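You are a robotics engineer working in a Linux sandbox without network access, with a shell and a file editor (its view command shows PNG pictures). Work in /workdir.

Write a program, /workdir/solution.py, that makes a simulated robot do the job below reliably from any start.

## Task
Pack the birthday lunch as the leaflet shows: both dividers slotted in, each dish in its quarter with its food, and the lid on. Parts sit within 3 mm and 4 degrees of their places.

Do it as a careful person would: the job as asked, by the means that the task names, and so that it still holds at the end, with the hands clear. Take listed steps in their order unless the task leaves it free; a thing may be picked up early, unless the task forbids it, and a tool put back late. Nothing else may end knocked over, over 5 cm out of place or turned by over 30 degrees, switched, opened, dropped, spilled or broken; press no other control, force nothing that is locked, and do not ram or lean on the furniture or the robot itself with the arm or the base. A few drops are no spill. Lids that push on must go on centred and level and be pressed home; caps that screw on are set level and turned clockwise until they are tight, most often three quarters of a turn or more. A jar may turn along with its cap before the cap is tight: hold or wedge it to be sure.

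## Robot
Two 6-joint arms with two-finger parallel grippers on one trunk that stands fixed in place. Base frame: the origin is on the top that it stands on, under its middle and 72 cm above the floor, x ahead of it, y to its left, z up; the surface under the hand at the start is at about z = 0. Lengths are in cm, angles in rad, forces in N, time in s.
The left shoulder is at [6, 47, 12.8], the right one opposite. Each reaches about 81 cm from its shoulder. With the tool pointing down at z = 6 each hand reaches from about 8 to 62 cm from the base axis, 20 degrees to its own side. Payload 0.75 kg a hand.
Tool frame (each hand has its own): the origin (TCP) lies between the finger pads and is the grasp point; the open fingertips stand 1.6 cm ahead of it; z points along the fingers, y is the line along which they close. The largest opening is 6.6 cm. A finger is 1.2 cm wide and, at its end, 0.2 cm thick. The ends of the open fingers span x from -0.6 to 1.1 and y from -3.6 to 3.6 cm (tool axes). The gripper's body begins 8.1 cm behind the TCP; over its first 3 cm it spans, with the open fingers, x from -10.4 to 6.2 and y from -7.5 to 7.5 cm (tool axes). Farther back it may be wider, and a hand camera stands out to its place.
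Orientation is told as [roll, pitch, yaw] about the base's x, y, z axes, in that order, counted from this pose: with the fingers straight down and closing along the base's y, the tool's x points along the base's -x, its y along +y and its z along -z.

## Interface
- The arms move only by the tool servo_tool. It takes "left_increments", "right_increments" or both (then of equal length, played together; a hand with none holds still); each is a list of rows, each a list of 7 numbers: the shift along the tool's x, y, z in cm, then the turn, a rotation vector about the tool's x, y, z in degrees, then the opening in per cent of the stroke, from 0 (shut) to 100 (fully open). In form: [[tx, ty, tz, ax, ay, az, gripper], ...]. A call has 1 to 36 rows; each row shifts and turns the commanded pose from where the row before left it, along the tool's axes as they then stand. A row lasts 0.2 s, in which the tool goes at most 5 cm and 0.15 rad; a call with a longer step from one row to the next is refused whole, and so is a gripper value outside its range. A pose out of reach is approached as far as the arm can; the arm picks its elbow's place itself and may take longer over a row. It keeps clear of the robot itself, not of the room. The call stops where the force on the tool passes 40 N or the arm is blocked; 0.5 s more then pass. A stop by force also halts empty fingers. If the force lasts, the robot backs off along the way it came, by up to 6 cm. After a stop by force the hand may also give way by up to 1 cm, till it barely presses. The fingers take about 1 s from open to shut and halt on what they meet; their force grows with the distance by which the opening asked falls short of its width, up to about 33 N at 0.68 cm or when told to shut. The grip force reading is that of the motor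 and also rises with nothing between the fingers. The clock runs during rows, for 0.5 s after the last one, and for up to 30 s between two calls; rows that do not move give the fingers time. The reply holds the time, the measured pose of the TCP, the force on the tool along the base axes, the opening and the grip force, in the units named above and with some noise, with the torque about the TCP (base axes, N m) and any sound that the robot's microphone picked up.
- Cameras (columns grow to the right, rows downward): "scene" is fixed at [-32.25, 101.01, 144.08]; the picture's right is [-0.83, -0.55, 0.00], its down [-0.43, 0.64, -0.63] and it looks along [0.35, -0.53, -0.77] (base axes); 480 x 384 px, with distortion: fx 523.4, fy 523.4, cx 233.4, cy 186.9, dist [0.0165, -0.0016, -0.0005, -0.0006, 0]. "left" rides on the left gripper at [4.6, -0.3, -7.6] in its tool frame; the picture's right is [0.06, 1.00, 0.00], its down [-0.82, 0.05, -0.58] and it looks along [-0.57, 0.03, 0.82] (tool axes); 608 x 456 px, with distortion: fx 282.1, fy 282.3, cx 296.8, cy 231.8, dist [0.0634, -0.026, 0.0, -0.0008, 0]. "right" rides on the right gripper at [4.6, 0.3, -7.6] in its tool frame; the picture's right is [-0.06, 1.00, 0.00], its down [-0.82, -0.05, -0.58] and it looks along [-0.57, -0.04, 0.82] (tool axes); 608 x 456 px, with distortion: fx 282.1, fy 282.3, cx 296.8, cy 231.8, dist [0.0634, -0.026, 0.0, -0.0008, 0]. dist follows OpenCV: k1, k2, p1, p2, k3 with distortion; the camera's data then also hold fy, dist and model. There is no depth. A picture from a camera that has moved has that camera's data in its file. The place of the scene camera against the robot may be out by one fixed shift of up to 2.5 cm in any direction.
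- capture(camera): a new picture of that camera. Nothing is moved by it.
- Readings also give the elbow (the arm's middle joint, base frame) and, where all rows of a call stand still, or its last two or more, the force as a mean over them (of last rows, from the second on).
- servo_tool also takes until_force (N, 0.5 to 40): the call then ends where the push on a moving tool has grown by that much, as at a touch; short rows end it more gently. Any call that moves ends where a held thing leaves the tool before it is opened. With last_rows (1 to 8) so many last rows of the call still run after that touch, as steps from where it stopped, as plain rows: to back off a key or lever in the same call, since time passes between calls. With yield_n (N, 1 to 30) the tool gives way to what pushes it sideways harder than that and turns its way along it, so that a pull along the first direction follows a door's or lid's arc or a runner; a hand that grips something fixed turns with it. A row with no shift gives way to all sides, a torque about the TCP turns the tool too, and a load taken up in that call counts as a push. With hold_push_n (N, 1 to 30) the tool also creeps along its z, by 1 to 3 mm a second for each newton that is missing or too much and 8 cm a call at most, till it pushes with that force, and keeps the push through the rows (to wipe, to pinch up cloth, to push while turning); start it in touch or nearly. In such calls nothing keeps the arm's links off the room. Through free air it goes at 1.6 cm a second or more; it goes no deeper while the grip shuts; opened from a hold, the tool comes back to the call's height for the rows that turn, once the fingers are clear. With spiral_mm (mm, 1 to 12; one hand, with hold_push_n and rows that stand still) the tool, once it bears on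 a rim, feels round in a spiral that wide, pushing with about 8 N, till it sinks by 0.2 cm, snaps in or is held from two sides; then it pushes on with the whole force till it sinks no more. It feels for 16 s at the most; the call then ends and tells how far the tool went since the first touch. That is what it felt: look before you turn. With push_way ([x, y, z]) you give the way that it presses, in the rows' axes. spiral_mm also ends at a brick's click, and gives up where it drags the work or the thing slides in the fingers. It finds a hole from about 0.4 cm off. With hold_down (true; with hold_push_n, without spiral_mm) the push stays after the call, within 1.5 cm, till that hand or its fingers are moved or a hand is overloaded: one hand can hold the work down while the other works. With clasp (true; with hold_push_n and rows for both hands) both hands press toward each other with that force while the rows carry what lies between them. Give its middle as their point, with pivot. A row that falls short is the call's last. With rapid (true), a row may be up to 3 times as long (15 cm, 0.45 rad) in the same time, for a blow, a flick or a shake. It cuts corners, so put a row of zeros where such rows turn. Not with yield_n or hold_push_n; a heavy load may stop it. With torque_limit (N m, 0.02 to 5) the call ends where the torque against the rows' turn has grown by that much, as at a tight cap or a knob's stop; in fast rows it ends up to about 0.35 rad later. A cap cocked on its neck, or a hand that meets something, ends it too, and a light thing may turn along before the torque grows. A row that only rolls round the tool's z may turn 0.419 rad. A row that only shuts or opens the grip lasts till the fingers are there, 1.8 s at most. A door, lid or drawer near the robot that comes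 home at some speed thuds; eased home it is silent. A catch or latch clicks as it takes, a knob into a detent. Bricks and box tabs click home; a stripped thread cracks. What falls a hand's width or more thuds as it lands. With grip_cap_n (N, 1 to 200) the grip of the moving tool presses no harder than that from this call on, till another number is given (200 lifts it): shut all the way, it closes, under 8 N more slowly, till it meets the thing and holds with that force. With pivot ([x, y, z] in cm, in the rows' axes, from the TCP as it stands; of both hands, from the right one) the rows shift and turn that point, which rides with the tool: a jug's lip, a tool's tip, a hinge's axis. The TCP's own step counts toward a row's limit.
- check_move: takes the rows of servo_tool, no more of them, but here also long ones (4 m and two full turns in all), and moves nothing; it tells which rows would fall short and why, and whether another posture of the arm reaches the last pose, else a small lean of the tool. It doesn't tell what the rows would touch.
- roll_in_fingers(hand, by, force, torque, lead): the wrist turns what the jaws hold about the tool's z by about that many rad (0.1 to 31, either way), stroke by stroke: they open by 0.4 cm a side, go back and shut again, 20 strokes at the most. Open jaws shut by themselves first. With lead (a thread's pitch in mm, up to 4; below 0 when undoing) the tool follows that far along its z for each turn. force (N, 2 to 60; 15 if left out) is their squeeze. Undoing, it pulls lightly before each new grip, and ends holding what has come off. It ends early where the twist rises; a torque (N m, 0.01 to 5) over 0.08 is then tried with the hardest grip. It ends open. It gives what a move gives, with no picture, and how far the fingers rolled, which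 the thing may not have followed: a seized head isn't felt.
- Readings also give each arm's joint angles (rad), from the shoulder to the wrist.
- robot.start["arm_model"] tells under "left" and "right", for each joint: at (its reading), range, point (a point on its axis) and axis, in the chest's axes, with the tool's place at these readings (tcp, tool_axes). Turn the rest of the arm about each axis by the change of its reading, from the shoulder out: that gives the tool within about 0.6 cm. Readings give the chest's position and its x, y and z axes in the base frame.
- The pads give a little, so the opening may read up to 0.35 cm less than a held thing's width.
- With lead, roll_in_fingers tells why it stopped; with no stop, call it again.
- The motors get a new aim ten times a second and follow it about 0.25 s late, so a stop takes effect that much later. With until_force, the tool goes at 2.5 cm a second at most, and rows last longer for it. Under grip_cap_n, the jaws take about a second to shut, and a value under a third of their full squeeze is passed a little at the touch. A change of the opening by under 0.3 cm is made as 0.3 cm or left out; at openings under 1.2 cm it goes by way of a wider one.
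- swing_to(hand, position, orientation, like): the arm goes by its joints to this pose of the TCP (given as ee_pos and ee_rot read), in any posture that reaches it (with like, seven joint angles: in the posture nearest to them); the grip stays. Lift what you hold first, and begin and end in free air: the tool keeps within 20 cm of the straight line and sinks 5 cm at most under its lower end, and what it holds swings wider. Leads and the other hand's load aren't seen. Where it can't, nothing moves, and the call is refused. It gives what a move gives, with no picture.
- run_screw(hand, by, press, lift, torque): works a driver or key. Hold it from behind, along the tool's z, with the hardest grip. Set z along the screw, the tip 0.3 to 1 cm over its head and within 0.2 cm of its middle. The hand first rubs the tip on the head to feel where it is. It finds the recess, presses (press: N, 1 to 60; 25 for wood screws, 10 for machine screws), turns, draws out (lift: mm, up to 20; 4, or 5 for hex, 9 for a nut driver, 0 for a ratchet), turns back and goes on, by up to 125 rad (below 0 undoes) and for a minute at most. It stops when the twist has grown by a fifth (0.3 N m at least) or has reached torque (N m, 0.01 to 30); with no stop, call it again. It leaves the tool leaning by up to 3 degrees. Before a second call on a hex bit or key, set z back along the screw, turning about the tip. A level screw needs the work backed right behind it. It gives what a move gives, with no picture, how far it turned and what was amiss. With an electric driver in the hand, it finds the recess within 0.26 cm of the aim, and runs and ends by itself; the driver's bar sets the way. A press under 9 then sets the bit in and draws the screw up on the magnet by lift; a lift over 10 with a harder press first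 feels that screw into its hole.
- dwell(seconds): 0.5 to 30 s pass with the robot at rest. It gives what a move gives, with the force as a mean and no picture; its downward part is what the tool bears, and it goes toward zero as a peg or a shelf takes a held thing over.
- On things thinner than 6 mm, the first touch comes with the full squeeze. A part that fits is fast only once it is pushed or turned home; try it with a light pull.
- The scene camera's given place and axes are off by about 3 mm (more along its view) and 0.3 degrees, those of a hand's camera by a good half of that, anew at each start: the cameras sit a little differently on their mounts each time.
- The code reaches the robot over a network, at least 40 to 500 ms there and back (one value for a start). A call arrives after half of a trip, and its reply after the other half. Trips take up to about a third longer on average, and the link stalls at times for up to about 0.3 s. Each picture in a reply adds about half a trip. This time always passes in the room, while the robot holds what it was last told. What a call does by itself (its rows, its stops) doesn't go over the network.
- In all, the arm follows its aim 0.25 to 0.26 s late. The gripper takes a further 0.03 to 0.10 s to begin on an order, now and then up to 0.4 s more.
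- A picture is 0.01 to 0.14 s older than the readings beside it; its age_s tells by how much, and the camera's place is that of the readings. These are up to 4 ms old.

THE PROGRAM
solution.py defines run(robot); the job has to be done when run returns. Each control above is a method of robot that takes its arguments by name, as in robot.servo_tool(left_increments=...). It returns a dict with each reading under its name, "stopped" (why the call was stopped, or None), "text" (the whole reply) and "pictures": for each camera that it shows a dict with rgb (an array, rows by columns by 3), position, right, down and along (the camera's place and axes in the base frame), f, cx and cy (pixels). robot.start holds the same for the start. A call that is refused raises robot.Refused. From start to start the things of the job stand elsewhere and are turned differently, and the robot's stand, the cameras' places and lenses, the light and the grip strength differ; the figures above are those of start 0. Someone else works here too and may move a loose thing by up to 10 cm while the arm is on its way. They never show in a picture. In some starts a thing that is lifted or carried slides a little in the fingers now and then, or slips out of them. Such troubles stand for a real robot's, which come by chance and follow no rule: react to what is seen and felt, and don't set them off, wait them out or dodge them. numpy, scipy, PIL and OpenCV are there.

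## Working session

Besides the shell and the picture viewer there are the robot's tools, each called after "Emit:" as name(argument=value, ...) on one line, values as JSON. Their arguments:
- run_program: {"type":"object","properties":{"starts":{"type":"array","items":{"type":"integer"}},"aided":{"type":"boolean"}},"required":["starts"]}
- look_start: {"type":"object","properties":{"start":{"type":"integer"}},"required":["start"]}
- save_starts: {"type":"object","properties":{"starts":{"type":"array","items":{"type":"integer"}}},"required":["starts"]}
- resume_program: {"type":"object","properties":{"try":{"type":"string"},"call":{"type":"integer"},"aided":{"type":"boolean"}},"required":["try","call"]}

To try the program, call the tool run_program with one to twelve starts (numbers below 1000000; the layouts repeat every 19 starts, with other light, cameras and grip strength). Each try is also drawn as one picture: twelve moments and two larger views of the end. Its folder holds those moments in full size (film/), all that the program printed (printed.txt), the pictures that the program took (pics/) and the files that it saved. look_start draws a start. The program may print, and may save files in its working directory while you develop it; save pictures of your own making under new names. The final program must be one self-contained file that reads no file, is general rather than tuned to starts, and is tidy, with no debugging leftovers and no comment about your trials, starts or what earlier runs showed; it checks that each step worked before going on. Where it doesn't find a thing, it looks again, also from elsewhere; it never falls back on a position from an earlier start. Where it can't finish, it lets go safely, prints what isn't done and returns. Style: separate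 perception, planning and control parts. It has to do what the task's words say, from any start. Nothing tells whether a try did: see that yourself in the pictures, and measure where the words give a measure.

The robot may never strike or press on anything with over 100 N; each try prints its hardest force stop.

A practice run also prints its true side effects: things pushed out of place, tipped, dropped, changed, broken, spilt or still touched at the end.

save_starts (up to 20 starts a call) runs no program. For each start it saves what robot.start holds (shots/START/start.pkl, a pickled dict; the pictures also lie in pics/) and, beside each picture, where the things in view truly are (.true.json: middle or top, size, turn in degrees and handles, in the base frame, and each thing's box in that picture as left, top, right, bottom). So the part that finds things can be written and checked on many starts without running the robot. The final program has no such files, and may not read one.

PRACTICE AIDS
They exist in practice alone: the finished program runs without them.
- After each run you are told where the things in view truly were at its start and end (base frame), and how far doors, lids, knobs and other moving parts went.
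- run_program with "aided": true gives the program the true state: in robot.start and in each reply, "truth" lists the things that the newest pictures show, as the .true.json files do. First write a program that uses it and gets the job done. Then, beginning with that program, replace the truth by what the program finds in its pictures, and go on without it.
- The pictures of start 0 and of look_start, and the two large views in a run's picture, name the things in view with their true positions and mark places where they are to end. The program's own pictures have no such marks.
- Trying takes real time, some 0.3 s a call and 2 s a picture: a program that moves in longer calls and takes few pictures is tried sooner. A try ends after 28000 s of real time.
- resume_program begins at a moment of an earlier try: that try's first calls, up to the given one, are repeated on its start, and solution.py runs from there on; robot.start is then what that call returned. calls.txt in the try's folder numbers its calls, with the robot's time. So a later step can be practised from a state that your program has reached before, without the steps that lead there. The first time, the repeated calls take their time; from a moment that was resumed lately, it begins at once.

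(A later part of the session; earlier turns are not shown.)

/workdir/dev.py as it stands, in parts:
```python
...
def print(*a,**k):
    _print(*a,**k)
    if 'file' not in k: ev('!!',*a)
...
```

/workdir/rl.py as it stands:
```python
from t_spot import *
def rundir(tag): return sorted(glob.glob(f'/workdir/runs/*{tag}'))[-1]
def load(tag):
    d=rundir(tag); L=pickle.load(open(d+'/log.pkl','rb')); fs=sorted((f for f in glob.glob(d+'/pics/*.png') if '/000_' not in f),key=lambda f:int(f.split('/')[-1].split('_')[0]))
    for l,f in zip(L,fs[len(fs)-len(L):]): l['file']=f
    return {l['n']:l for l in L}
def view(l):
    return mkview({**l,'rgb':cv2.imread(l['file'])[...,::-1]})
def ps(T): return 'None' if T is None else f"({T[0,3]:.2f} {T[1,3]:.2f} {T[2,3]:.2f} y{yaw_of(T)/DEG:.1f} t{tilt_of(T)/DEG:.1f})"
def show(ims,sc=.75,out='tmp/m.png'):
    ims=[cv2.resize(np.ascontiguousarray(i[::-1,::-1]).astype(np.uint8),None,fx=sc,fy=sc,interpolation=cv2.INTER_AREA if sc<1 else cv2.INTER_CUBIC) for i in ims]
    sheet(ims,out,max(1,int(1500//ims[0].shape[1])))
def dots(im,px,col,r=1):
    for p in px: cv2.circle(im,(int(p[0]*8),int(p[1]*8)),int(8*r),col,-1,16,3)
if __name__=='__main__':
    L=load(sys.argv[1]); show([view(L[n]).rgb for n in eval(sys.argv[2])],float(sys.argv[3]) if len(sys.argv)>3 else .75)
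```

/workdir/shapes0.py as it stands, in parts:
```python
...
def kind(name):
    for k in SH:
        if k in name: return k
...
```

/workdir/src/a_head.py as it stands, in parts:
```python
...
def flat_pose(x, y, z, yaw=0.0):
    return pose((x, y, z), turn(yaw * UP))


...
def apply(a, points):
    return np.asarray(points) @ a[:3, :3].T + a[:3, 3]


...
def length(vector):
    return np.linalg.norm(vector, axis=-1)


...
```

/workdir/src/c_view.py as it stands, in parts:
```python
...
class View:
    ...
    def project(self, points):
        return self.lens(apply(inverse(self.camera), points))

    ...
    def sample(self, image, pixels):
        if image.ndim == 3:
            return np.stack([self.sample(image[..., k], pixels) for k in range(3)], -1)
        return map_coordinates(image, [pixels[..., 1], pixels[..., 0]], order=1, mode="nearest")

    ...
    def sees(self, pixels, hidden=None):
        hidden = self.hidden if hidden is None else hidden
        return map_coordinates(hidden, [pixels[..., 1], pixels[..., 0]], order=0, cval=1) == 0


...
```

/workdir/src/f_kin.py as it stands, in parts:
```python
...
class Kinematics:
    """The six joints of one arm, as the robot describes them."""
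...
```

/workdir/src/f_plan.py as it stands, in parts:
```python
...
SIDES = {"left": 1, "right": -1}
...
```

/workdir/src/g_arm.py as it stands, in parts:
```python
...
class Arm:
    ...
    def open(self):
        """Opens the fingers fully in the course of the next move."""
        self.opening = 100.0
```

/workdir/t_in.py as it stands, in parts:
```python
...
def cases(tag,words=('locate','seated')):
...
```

View /workdir/tmp/m.png

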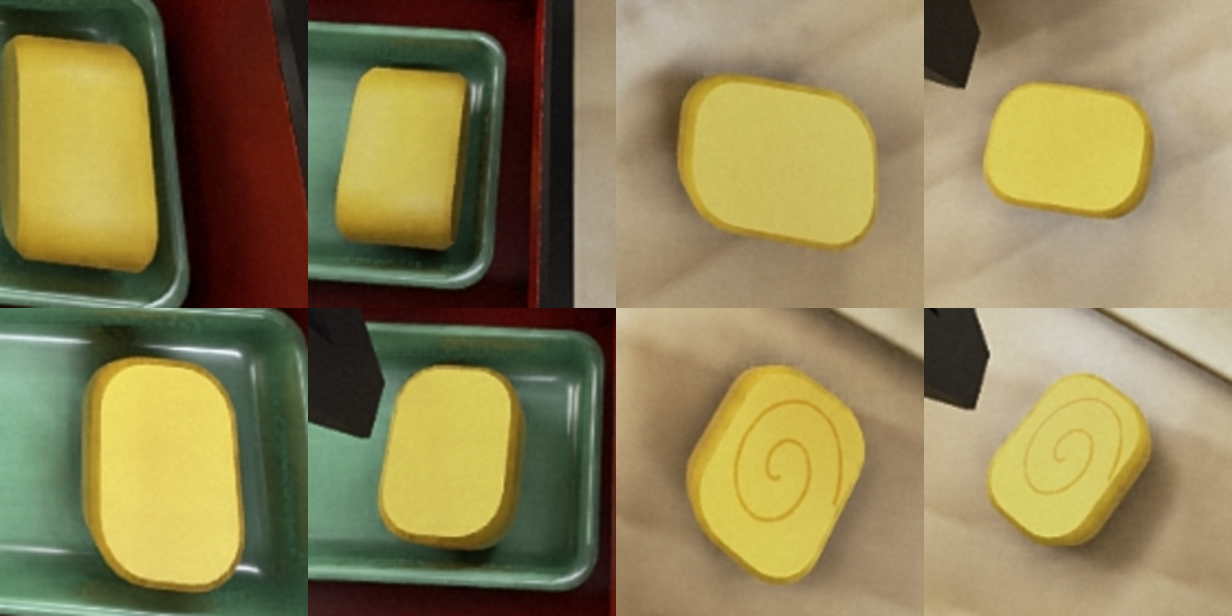

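```bash
cd /workdir && cat > tmp/t.py <<'EOF'
from t_in import *
import glob
from collections import defaultdict
def evid(kind,view,option):
    shade = view.rgb[..., 1:].mean(2)
    ridge = cv2.GaussianBlur(shade, (0, 0), 0.8) - cv2.GaussianBlur(shade, (0, 0), 2.5)
    nearby = [view.project(apply(option, kind.marks + (x, y, 0))) for x, y in itertools.product((-0.06, 0, 0.06), repeat=2)]
    e=[np.mean(kind.mark_shade * np.clip(view.sample(ridge, pixels), -8, 8) * view.sees(pixels)) for pixels in nearby]
    e2=[np.mean(np.abs(np.clip(view.sample(ridge, pixels), -8, 8)) * view.sees(pixels)) for pixels in nearby]
    return max(e),max(e2)
R=defaultdict(list)
for d in sorted(glob.glob('runs/030*')+glob.glob('runs/027*')+glob.glob('runs/024*')+glob.glob('runs/022_start8')):
    tag=d[5:]
    for c in cases(tag):
        if c['name'] not in('omelette','salmon') or c['est'] is None: continue
        ts=[t for t in c['ls'][1]['truth'] if t['name']==NAMES[c['name']]]
        if not ts: continue
        t=min(ts,key=lambda t:length(np.array(t['centre'])-c['est'][:3,3]))
        if 3<t['tilt']<170: continue
        k=K[NAMES[c['name']]]; est=c['est']
        single=c['ls'][0]['hand']!=c['ls'][1]['hand'] or c['ls'][1]['n']-c['ls'][0]['n']>2
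        vs=[view(l) for l in c['ls'][single:]]
        e=max(([evid(k,v,o) for v in vs] for o in (est,est@flat_pose(0,0,0,np.pi))),key=lambda e:np.sum(e,0)[0])
        R[c['name'],t['tilt']>90,single].append([*np.mean(e,0),*np.min(e,0),int(tag[:3]),int(tag.split('start')[1]),c['n']])
for k,v in R.items():
    v=np.array(sorted(v)); print(k,len(v),np.percentile(v[:,0],[0,2,5,50,100]),np.percentile(v[:,1],[0,2,5,50,100])); print(v[:5])
EOF
./py tmp/t.py
```

```text
('omelette', True, True) 1 [-0.06 -0.06 -0.06 -0.06 -0.06] [0.61 0.61 0.61 0.61 0.61]
[[ -0.06   0.61  -0.06   0.61  22.     8.   479.  ]]
('omelette', True, False) 3 [-0.19 -0.19 -0.19 -0.15 -0.11] [0.84 0.84 0.84 0.87 0.9 ]
[[ -0.19   0.87  -0.33   0.82  22.     8.   807.  ]
 [ -0.15   0.84  -0.15   0.84  22.     8.   833.  ]
 [ -0.11   0.9   -0.14   0.89  22.     8.   508.  ]]
('omelette', False, False) 259 [0.5  2.66 3.61 5.7  7.29] [1.73 4.23 4.88 6.08 7.51]
[[  0.5    3.87   0.36   3.21  24.    40.   548.  ]
 [  1.29   1.73   1.14   1.14  30.    62.   323.  ]
 [  1.3    1.75   0.95   0.95  24.    45.   545.  ]
 [  2.01   3.72   1.12   3.    24.    45.   490.  ]
 [  2.23   5.47  -1.52   4.6   24.    41.   808.  ]]
('salmon', False, True) 9 [6.41 6.42 6.42 7.15 7.43] [7.21 7.22 7.22 7.85 8.  ]
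[[  6.41   7.21   6.41   7.21  30.    56.   508.  ]
 [  6.43   7.23   6.43   7.23  24.    52.   417.  ]
 [  6.88   7.55   6.88   7.55  22.     8.   545.  ]
 [  7.03   8.     7.03   8.    27.    72.   583.  ]
 [  7.15   7.82   7.15   7.82  24.    45.   676.  ]]
('salmon', False, False) 119 [1.65 6.53 6.72 7.13 7.3 ] [6.93 7.29 7.39 7.88 8.  ]
[[  1.65   6.93  -3.26   6.06  24.    41.   738.  ]
 [  6.17   7.48   5.12   7.04  27.    68.   348.  ]
 [  6.51   7.74   5.86   7.53  30.    57.   413.  ]
 [  6.58   7.15   6.01   6.5   24.    40.   814.  ]
 [  6.62   7.26   6.15   6.65  24.    38.   670.  ]]
('omelette', False, True) 19 [0.34 0.44 0.6  5.59 6.83] [0.37 0.68 1.14 5.96 7.  ]
[[  0.34   0.37   0.34   0.37  27.    65.   304.  ]
 [  0.63   1.23   0.63   1.23  24.    46.   373.  ]
 [  1.03   3.98   1.03   3.98  27.    60.   410.  ]
 [  1.24   4.14   1.24   4.14  30.    60.   317.  ]
 [  2.6    3.76   2.6    3.76  24.    45.   519.  ]]
```

```bash
cd /workdir && cat > tmp/t.py <<'EOF'
from rl import *
st=pickle.load(open('shots/0/start.pkl','rb'))
kin={h:Kinematics(st['arm_model'][h],np.array(st['chest position'])) for h in SIDES}
for h,k in kin.items(): print(h,k.limits.T,k.wrist_back,k.upper_arm,k.forearm,k.shoulder)
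Q=[]
for d in sorted(glob.glob('runs/030*')+glob.glob('runs/027*')):
    Q+=[l['q'] for l in pickle.load(open(d+'/log.pkl','rb'))]
Q=np.array(Q); print(np.percentile(Q,[0,0.5,5,50,95,99.5,100],axis=0))
EOF
./py tmp/t.py; cat t_plan.py | head -30; cat x5.py; cat src/d_calib.py
```

```text
left [[-3.05 -1.82  0.03 -3.05 -1.83 -3.05]
 [ 3.05  1.22  3.11  3.05  2.2   3.05]] 19.972566184644368 30.586720974959047 30.003074842422404 [ 6.01 47.02 12.8 ]
right [[-3.05 -1.82  0.03 -3.05 -1.83 -3.05]
 [ 3.05  1.22  3.11  3.05  2.2   3.05]] 19.973209556803834 30.59 29.99350929784642 [  6.01 -46.98  12.8 ]
[[-0.94 -0.61  0.57 -0.91  0.53 -2.66]
 [-0.42 -0.47  0.73 -0.47  0.68 -2.56]
 [ 0.21 -0.27  1.   -0.29  0.92 -2.28]
 [ 1.03  0.31  1.59  0.02  1.23  0.16]
 [ 1.41  0.7   2.37  0.26  1.69  2.43]
 [ 1.51  0.86  2.51  0.59  1.86  2.71]
 [ 1.71  0.93  2.61  1.21  1.86  2.89]]
from t_spot import *
import json
def world_of(n):
    st=pickle.load(open(f'shots/{n}/start.pkl','rb'))
    kin={h:Kinematics(st['arm_model'][h],np.array(st['chest position'])) for h in SIDES}; w=World(Calibration(kin))
    tr={}
    for f in sorted(glob.glob(f'shots/{n}/pics/*.true.json')):
        for t in json.load(open(f))['things']: tr[(t['name'],*t['centre'])]=t
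    tr=list(tr.values()); C=tpose([t for t in tr if 'case' in t['name']][0]); w.calibration.loosen_case(0,0,C); w.case_known=True
    w.fixtures.append((Solid((10, 24), 32), pose((C[0,3]+18,C[1,3]+1,0),turn((0,28*DEG,0)))@pose((10,0,0))))
    for th in w.things:
        c=[t for t in tr if t['name']==NAMES[th.name]]
        if not c: print(n,'missing',th.name); continue
        t=c[0]; tr.remove(t); w.note(th,pose(t['centre'],turn(t['yaw']*DEG*UP)@turn((t['tilt']*DEG,0,0)))@pose(-th.kind.middle),.9)
    w.note_stands(); return w
if __name__=='__main__':
  for n in map(int,sys.argv[1:]):
    w=world_of(n); pl=Planner(w); out=[]; t0=time.time()
    for th in w.things:
        if th.place is None: continue
        s=th.name[:2]+':'
        for i in range(3):
            try: leg=pl.next_leg(th,'left')
            except Trouble as e: s+='FAIL'; break
            end=w.case@leg.end if leg.to_goal else leg.end
            s+=f"{leg.hand[0]}{np.degrees(np.arccos(min(1,-leg.hold[2,2]))):.0f}({leg.cost:.0f})"; w.note(th,end,.9)
            if leg.to_goal: break
        w.note(th,w.case@th.goal,.9); out.append(s)
    print(n,f'y={w.case[1,3]:.0f}',*out,f'{time.time()-t0:.0f}s')
def adopt(pk,upto):
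    pk.get_bearings()
    for t in pk.world.things[:upto]:
        c=[x for x in PX.r.capture(camera='scene')['truth'] if x['name']==NAMES[t.name]] if 0 else None
        pk.world.note(t,pk.world.case@t.goal,0.9); t.origin=flat_pose(11.5,0,0); t.carries=1
def tr(thing,near):
    c=[t for t in PX.truth or [] if t['name']==NAMES[thing.name]]
    t=min(c,key=lambda t:length(np.array(t['centre'])-near[:3,3])); return np.r_[t['centre'][:2],t['foot_top_z'][0]]
def main(pk):
    k=6 if abs([t for t in PX.r.capture(camera='scene')['truth'] if 'case' in t['name']][0]['centre'][1]+14.6)<1 else 8
    adopt(pk,k+1); th=pk.world.things[k]; REC=[]
    def snap(tag,est=None):
        v=pk.arm.look(); e=(pk.arm.tool@pk.load.held) if pk.load else est
        REC.append(f"{tag} {tr(th,e)-(pk.world.case@th.goal)[:3,3]}"+(f" est {(e-pk.world.case@th.goal)[:3,3]}" if pk.load else '')); return v
    def set_in(s,goal):
        over=lambda h:raised(s.world.case@goal,h)
        s.arm.settle(s.planner.aloft(s.tool_for(over(0)),s.load_points()),0.15,0.4,tries=3)
        s.bring(over(2.2),1.5); s.world.register(s.look_at_load()); snap('high')
        s.lower(over(0.15),0.6); s.steady(over(0.15),tries=15); snap('low')
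    def let_go(s):
        thing,leg,place=s.load.thing,s.load.leg,s.arm.tool@s.load.resting
        opening=s.planner.opening(thing,place,replace(leg,hold=inverse(s.load.resting)))
        s.arm.grip(opening); s.load=None; snap(f'open{opening-leg.width:.1f}',place); s.world.note(thing,place,FOUND); s.rise(); snap('up',place)
    Packer.set_in=set_in; Packer.let_go=let_go
    pk.examine(th.dish,'right' if k==6 else 'left')
    for i in range(7):
        pk.examine(th,'right' if k==6 else 'left'); pk.carry(th); _print(pk.arm.hand[0],' | '.join(REC)); REC.clear()
def rim_points():
    """Points on the inner edge of the case's rim, their outward directions, and the axes of those."""
    for axis, side in itertools.product((0, 1), (1, -1)):
        outward, along = side * np.eye(3)[axis], np.eye(3)[1 - axis]
        for offset in np.arange(0.4 - CASE_INNER[1 - axis], CASE_INNER[1 - axis] - 0.39, 0.35):
            yield CASE_INNER[axis] * outward + offset * along + CASE_HEIGHT * UP, outward, axis


RIM_POINTS, RIM_OUTWARD, RIM_AXES = (np.array(column) for column in zip(*rim_points()))


class Calibration:
    """A Kalman filter for the errors of both arms' readings, together with the case's pose.

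    An arm's errors are: joint offsets, joint sag under its weight, a shift of its base, a
    step at its tool, and a remainder that holds only near its present posture.
    """

    SPREAD = np.r_[[0.02] * 3, [0.045] * 3, [0.002, 0.005, 0.005, 0.005], [0.1] * 3,
                   [0.12] * 3, [0.003] * 3, [0.04] * 3, [0.0022] * 3]
    SIZE = len(SPREAD)
    CASE = slice(2 * SIZE, 2 * SIZE + 3)

    def __init__(self, kinematics):
        self.kinematics = kinematics
        self.part = {hand: slice(i * self.SIZE, (i + 1) * self.SIZE) for i, hand in enumerate(kinematics)}
        self.state = np.zeros(2 * self.SIZE + 3)
        self.spread = np.diag(np.r_[self.SPREAD, self.SPREAD, 1, 1, 1] ** 2)

    @property
    def case(self):
        x, y, yaw = self.state[self.CASE]
        return flat_pose(x, y, 0, yaw)

    def tool(self, hand, q):
        """The true pose of a tool whose joints read q."""
        arm, errors = self.kinematics[hand], self.state[self.part[hand]]
        sag = np.r_[0, errors[6:10], 0] * arm.weight_torques(q)
        tool = shifted(arm.forward(q + errors[:6] + sag), errors[10:13])
        return nudged(tool @ nudged(pose(), errors[13:19]), errors[19:25])

    def sensitivity(self, hand, q):
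        """The tool's step for a change of the state."""
        arm = self.kinematics[hand]
        joints = arm.jacobian(q + self.state[self.part[hand]][:6])
        own_axes = np.kron(np.eye(2), self.tool(hand, q)[:3, :3])
        out = np.zeros((6, len(self.state)))
        out[:, self.part[hand]] = np.hstack(
            [joints, (joints * arm.weight_torques(q))[:, 1:5], np.eye(6)[:, :3], own_axes, np.eye(6)])
        return out

    def arm_moved(self, hand, joint_travel):
        local = np.arange(len(self.state))[self.part[hand]][-6:]
        keep = np.ones(len(self.state))
        keep[local] = 0.97 * np.exp(-joint_travel / 0.8)
        self.state *= keep
        self.spread *= np.outer(keep, keep)
        self.spread[local, local] += (1 - keep[local] ** 2) * self.SPREAD[-6:] ** 2

    def loosen_case(self, shift, spin, guess=None):
        """Allows for the case having moved."""
        self.spread[self.CASE, self.CASE] += np.diag([shift, shift, spin]) ** 2
        if guess is not None:
            self.state[self.CASE] = guess[0, 3], guess[1, 3], yaw_of(guess)

    def rim_jacobian(self, view, points, normals):
        """The shift of points of the rim in a picture for a change of the state."""
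        out = -edge_jacobian(view, points, normals, view.tool[:3, 3]) @ self.sensitivity(view.hand, view.q)
        out[:, self.CASE] = edge_jacobian(view, points, normals, self.case[:3, 3])[:, [0, 1, 5]]
        return out

    def fit_rim(self, view, directions):
        """Updates the filter from the case's rim in a picture. Tells whether the rim was there,
        and showed sides of at least so many directions."""
        start, prior = self.state.copy(), np.linalg.inv(self.spread)
        view.tool = self.tool(view.hand, view.q)
        points, normals, _, _, seen = rim_edges(view, self.case, 1)
        if seen.sum() < 20:
            return False
        jacobian = self.rim_jacobian(view, points[seen], normals[seen])
        doubt = np.sqrt(np.median(((jacobian @ self.spread) * jacobian).sum(1)))
        widest = np.clip(3 * doubt, 9, 50)
        for reach in (*np.geomspace(widest, 3, int(1.6 * np.log(widest))), 3):
            points, normals, offset, found, seen = rim_edges(view, self.case, reach)
            jacobian, offset = self.rim_jacobian(view, points[found], normals[found]), offset[found]
            change, noise = np.zeros(len(start)), max(1.2, reach / 4)
            for scale in np.geomspace(reach, max(reach / 5, 0.9), 8):
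                weighted = jacobian.T * robust(offset - jacobian @ change, scale) / noise ** 2
                information = weighted @ jacobian + prior
                change = np.linalg.solve(information, weighted @ offset - prior @ (self.state - start))
            self.state += change
            view.tool = self.tool(view.hand, view.q)
        self.spread = np.linalg.inv(information)
        good = np.bincount(RIM_AXES[found][np.abs(offset - jacobian @ change) < 1.0], minlength=2)
        due = np.bincount(RIM_AXES[seen], minlength=2)
        surprise = (self.state - start) @ prior @ (self.state - start)
        return (good.sum() > 0.5 * due.sum() and np.all(good > 0.3 * due - 4)
                and np.sum(good >= 12) >= directions and surprise < 45)

    def register(self, view, guesses):
        """Fits the rim where the case is thought to be, else near there, else at each of some
        guesses. Tells whether that worked; if not, all stays as it was."""
        state, spread = self.state.copy(), self.spread.copy()
        options = itertools.chain([(1, 0.01, 0.0005), (2, 0.6, 0.04)], ((2, 1.5, 0.1, guess) for guess in guesses))
        for directions, *loosening in options:
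            self.loosen_case(*loosening)
            if self.fit_rim(view, directions):
                return True
            self.state, self.spread = state.copy(), spread.copy()
            view.tool = self.tool(view.hand, view.q)
        return False


def rim_edges(view, case, reach):
    """Searches for the inner edge of the case's rim, where red meets black."""
    points, outward = apply(case, RIM_POINTS), RIM_OUTWARD @ case[:3, :3].T
    pixels, normals = image_normals(view, points, np.cross(UP, outward), outward)
    offsets, lines = search_lines(pixels, normals, reach)
    red, green = view.sample(view.rgb[..., 0], lines), view.sample(view.rgb[..., 1], lines)
    fall = -slope(red - green)
    purity = (red - green) / (red + 25)
    merit = (np.roll(purity, 5, axis=1) - np.roll(purity, -5, axis=1)) * (np.roll(purity, -5, axis=1) < 0.3)
    offset, merit = best_peaks(offsets, fall, merit * np.sqrt(np.maximum(fall, 0)), view.sees(lines))
    seen = view.sees(pixels + 4 * normals) & view.sees(pixels - 4 * normals)
    return points, normals, offset, merit > 0.35, seen
```

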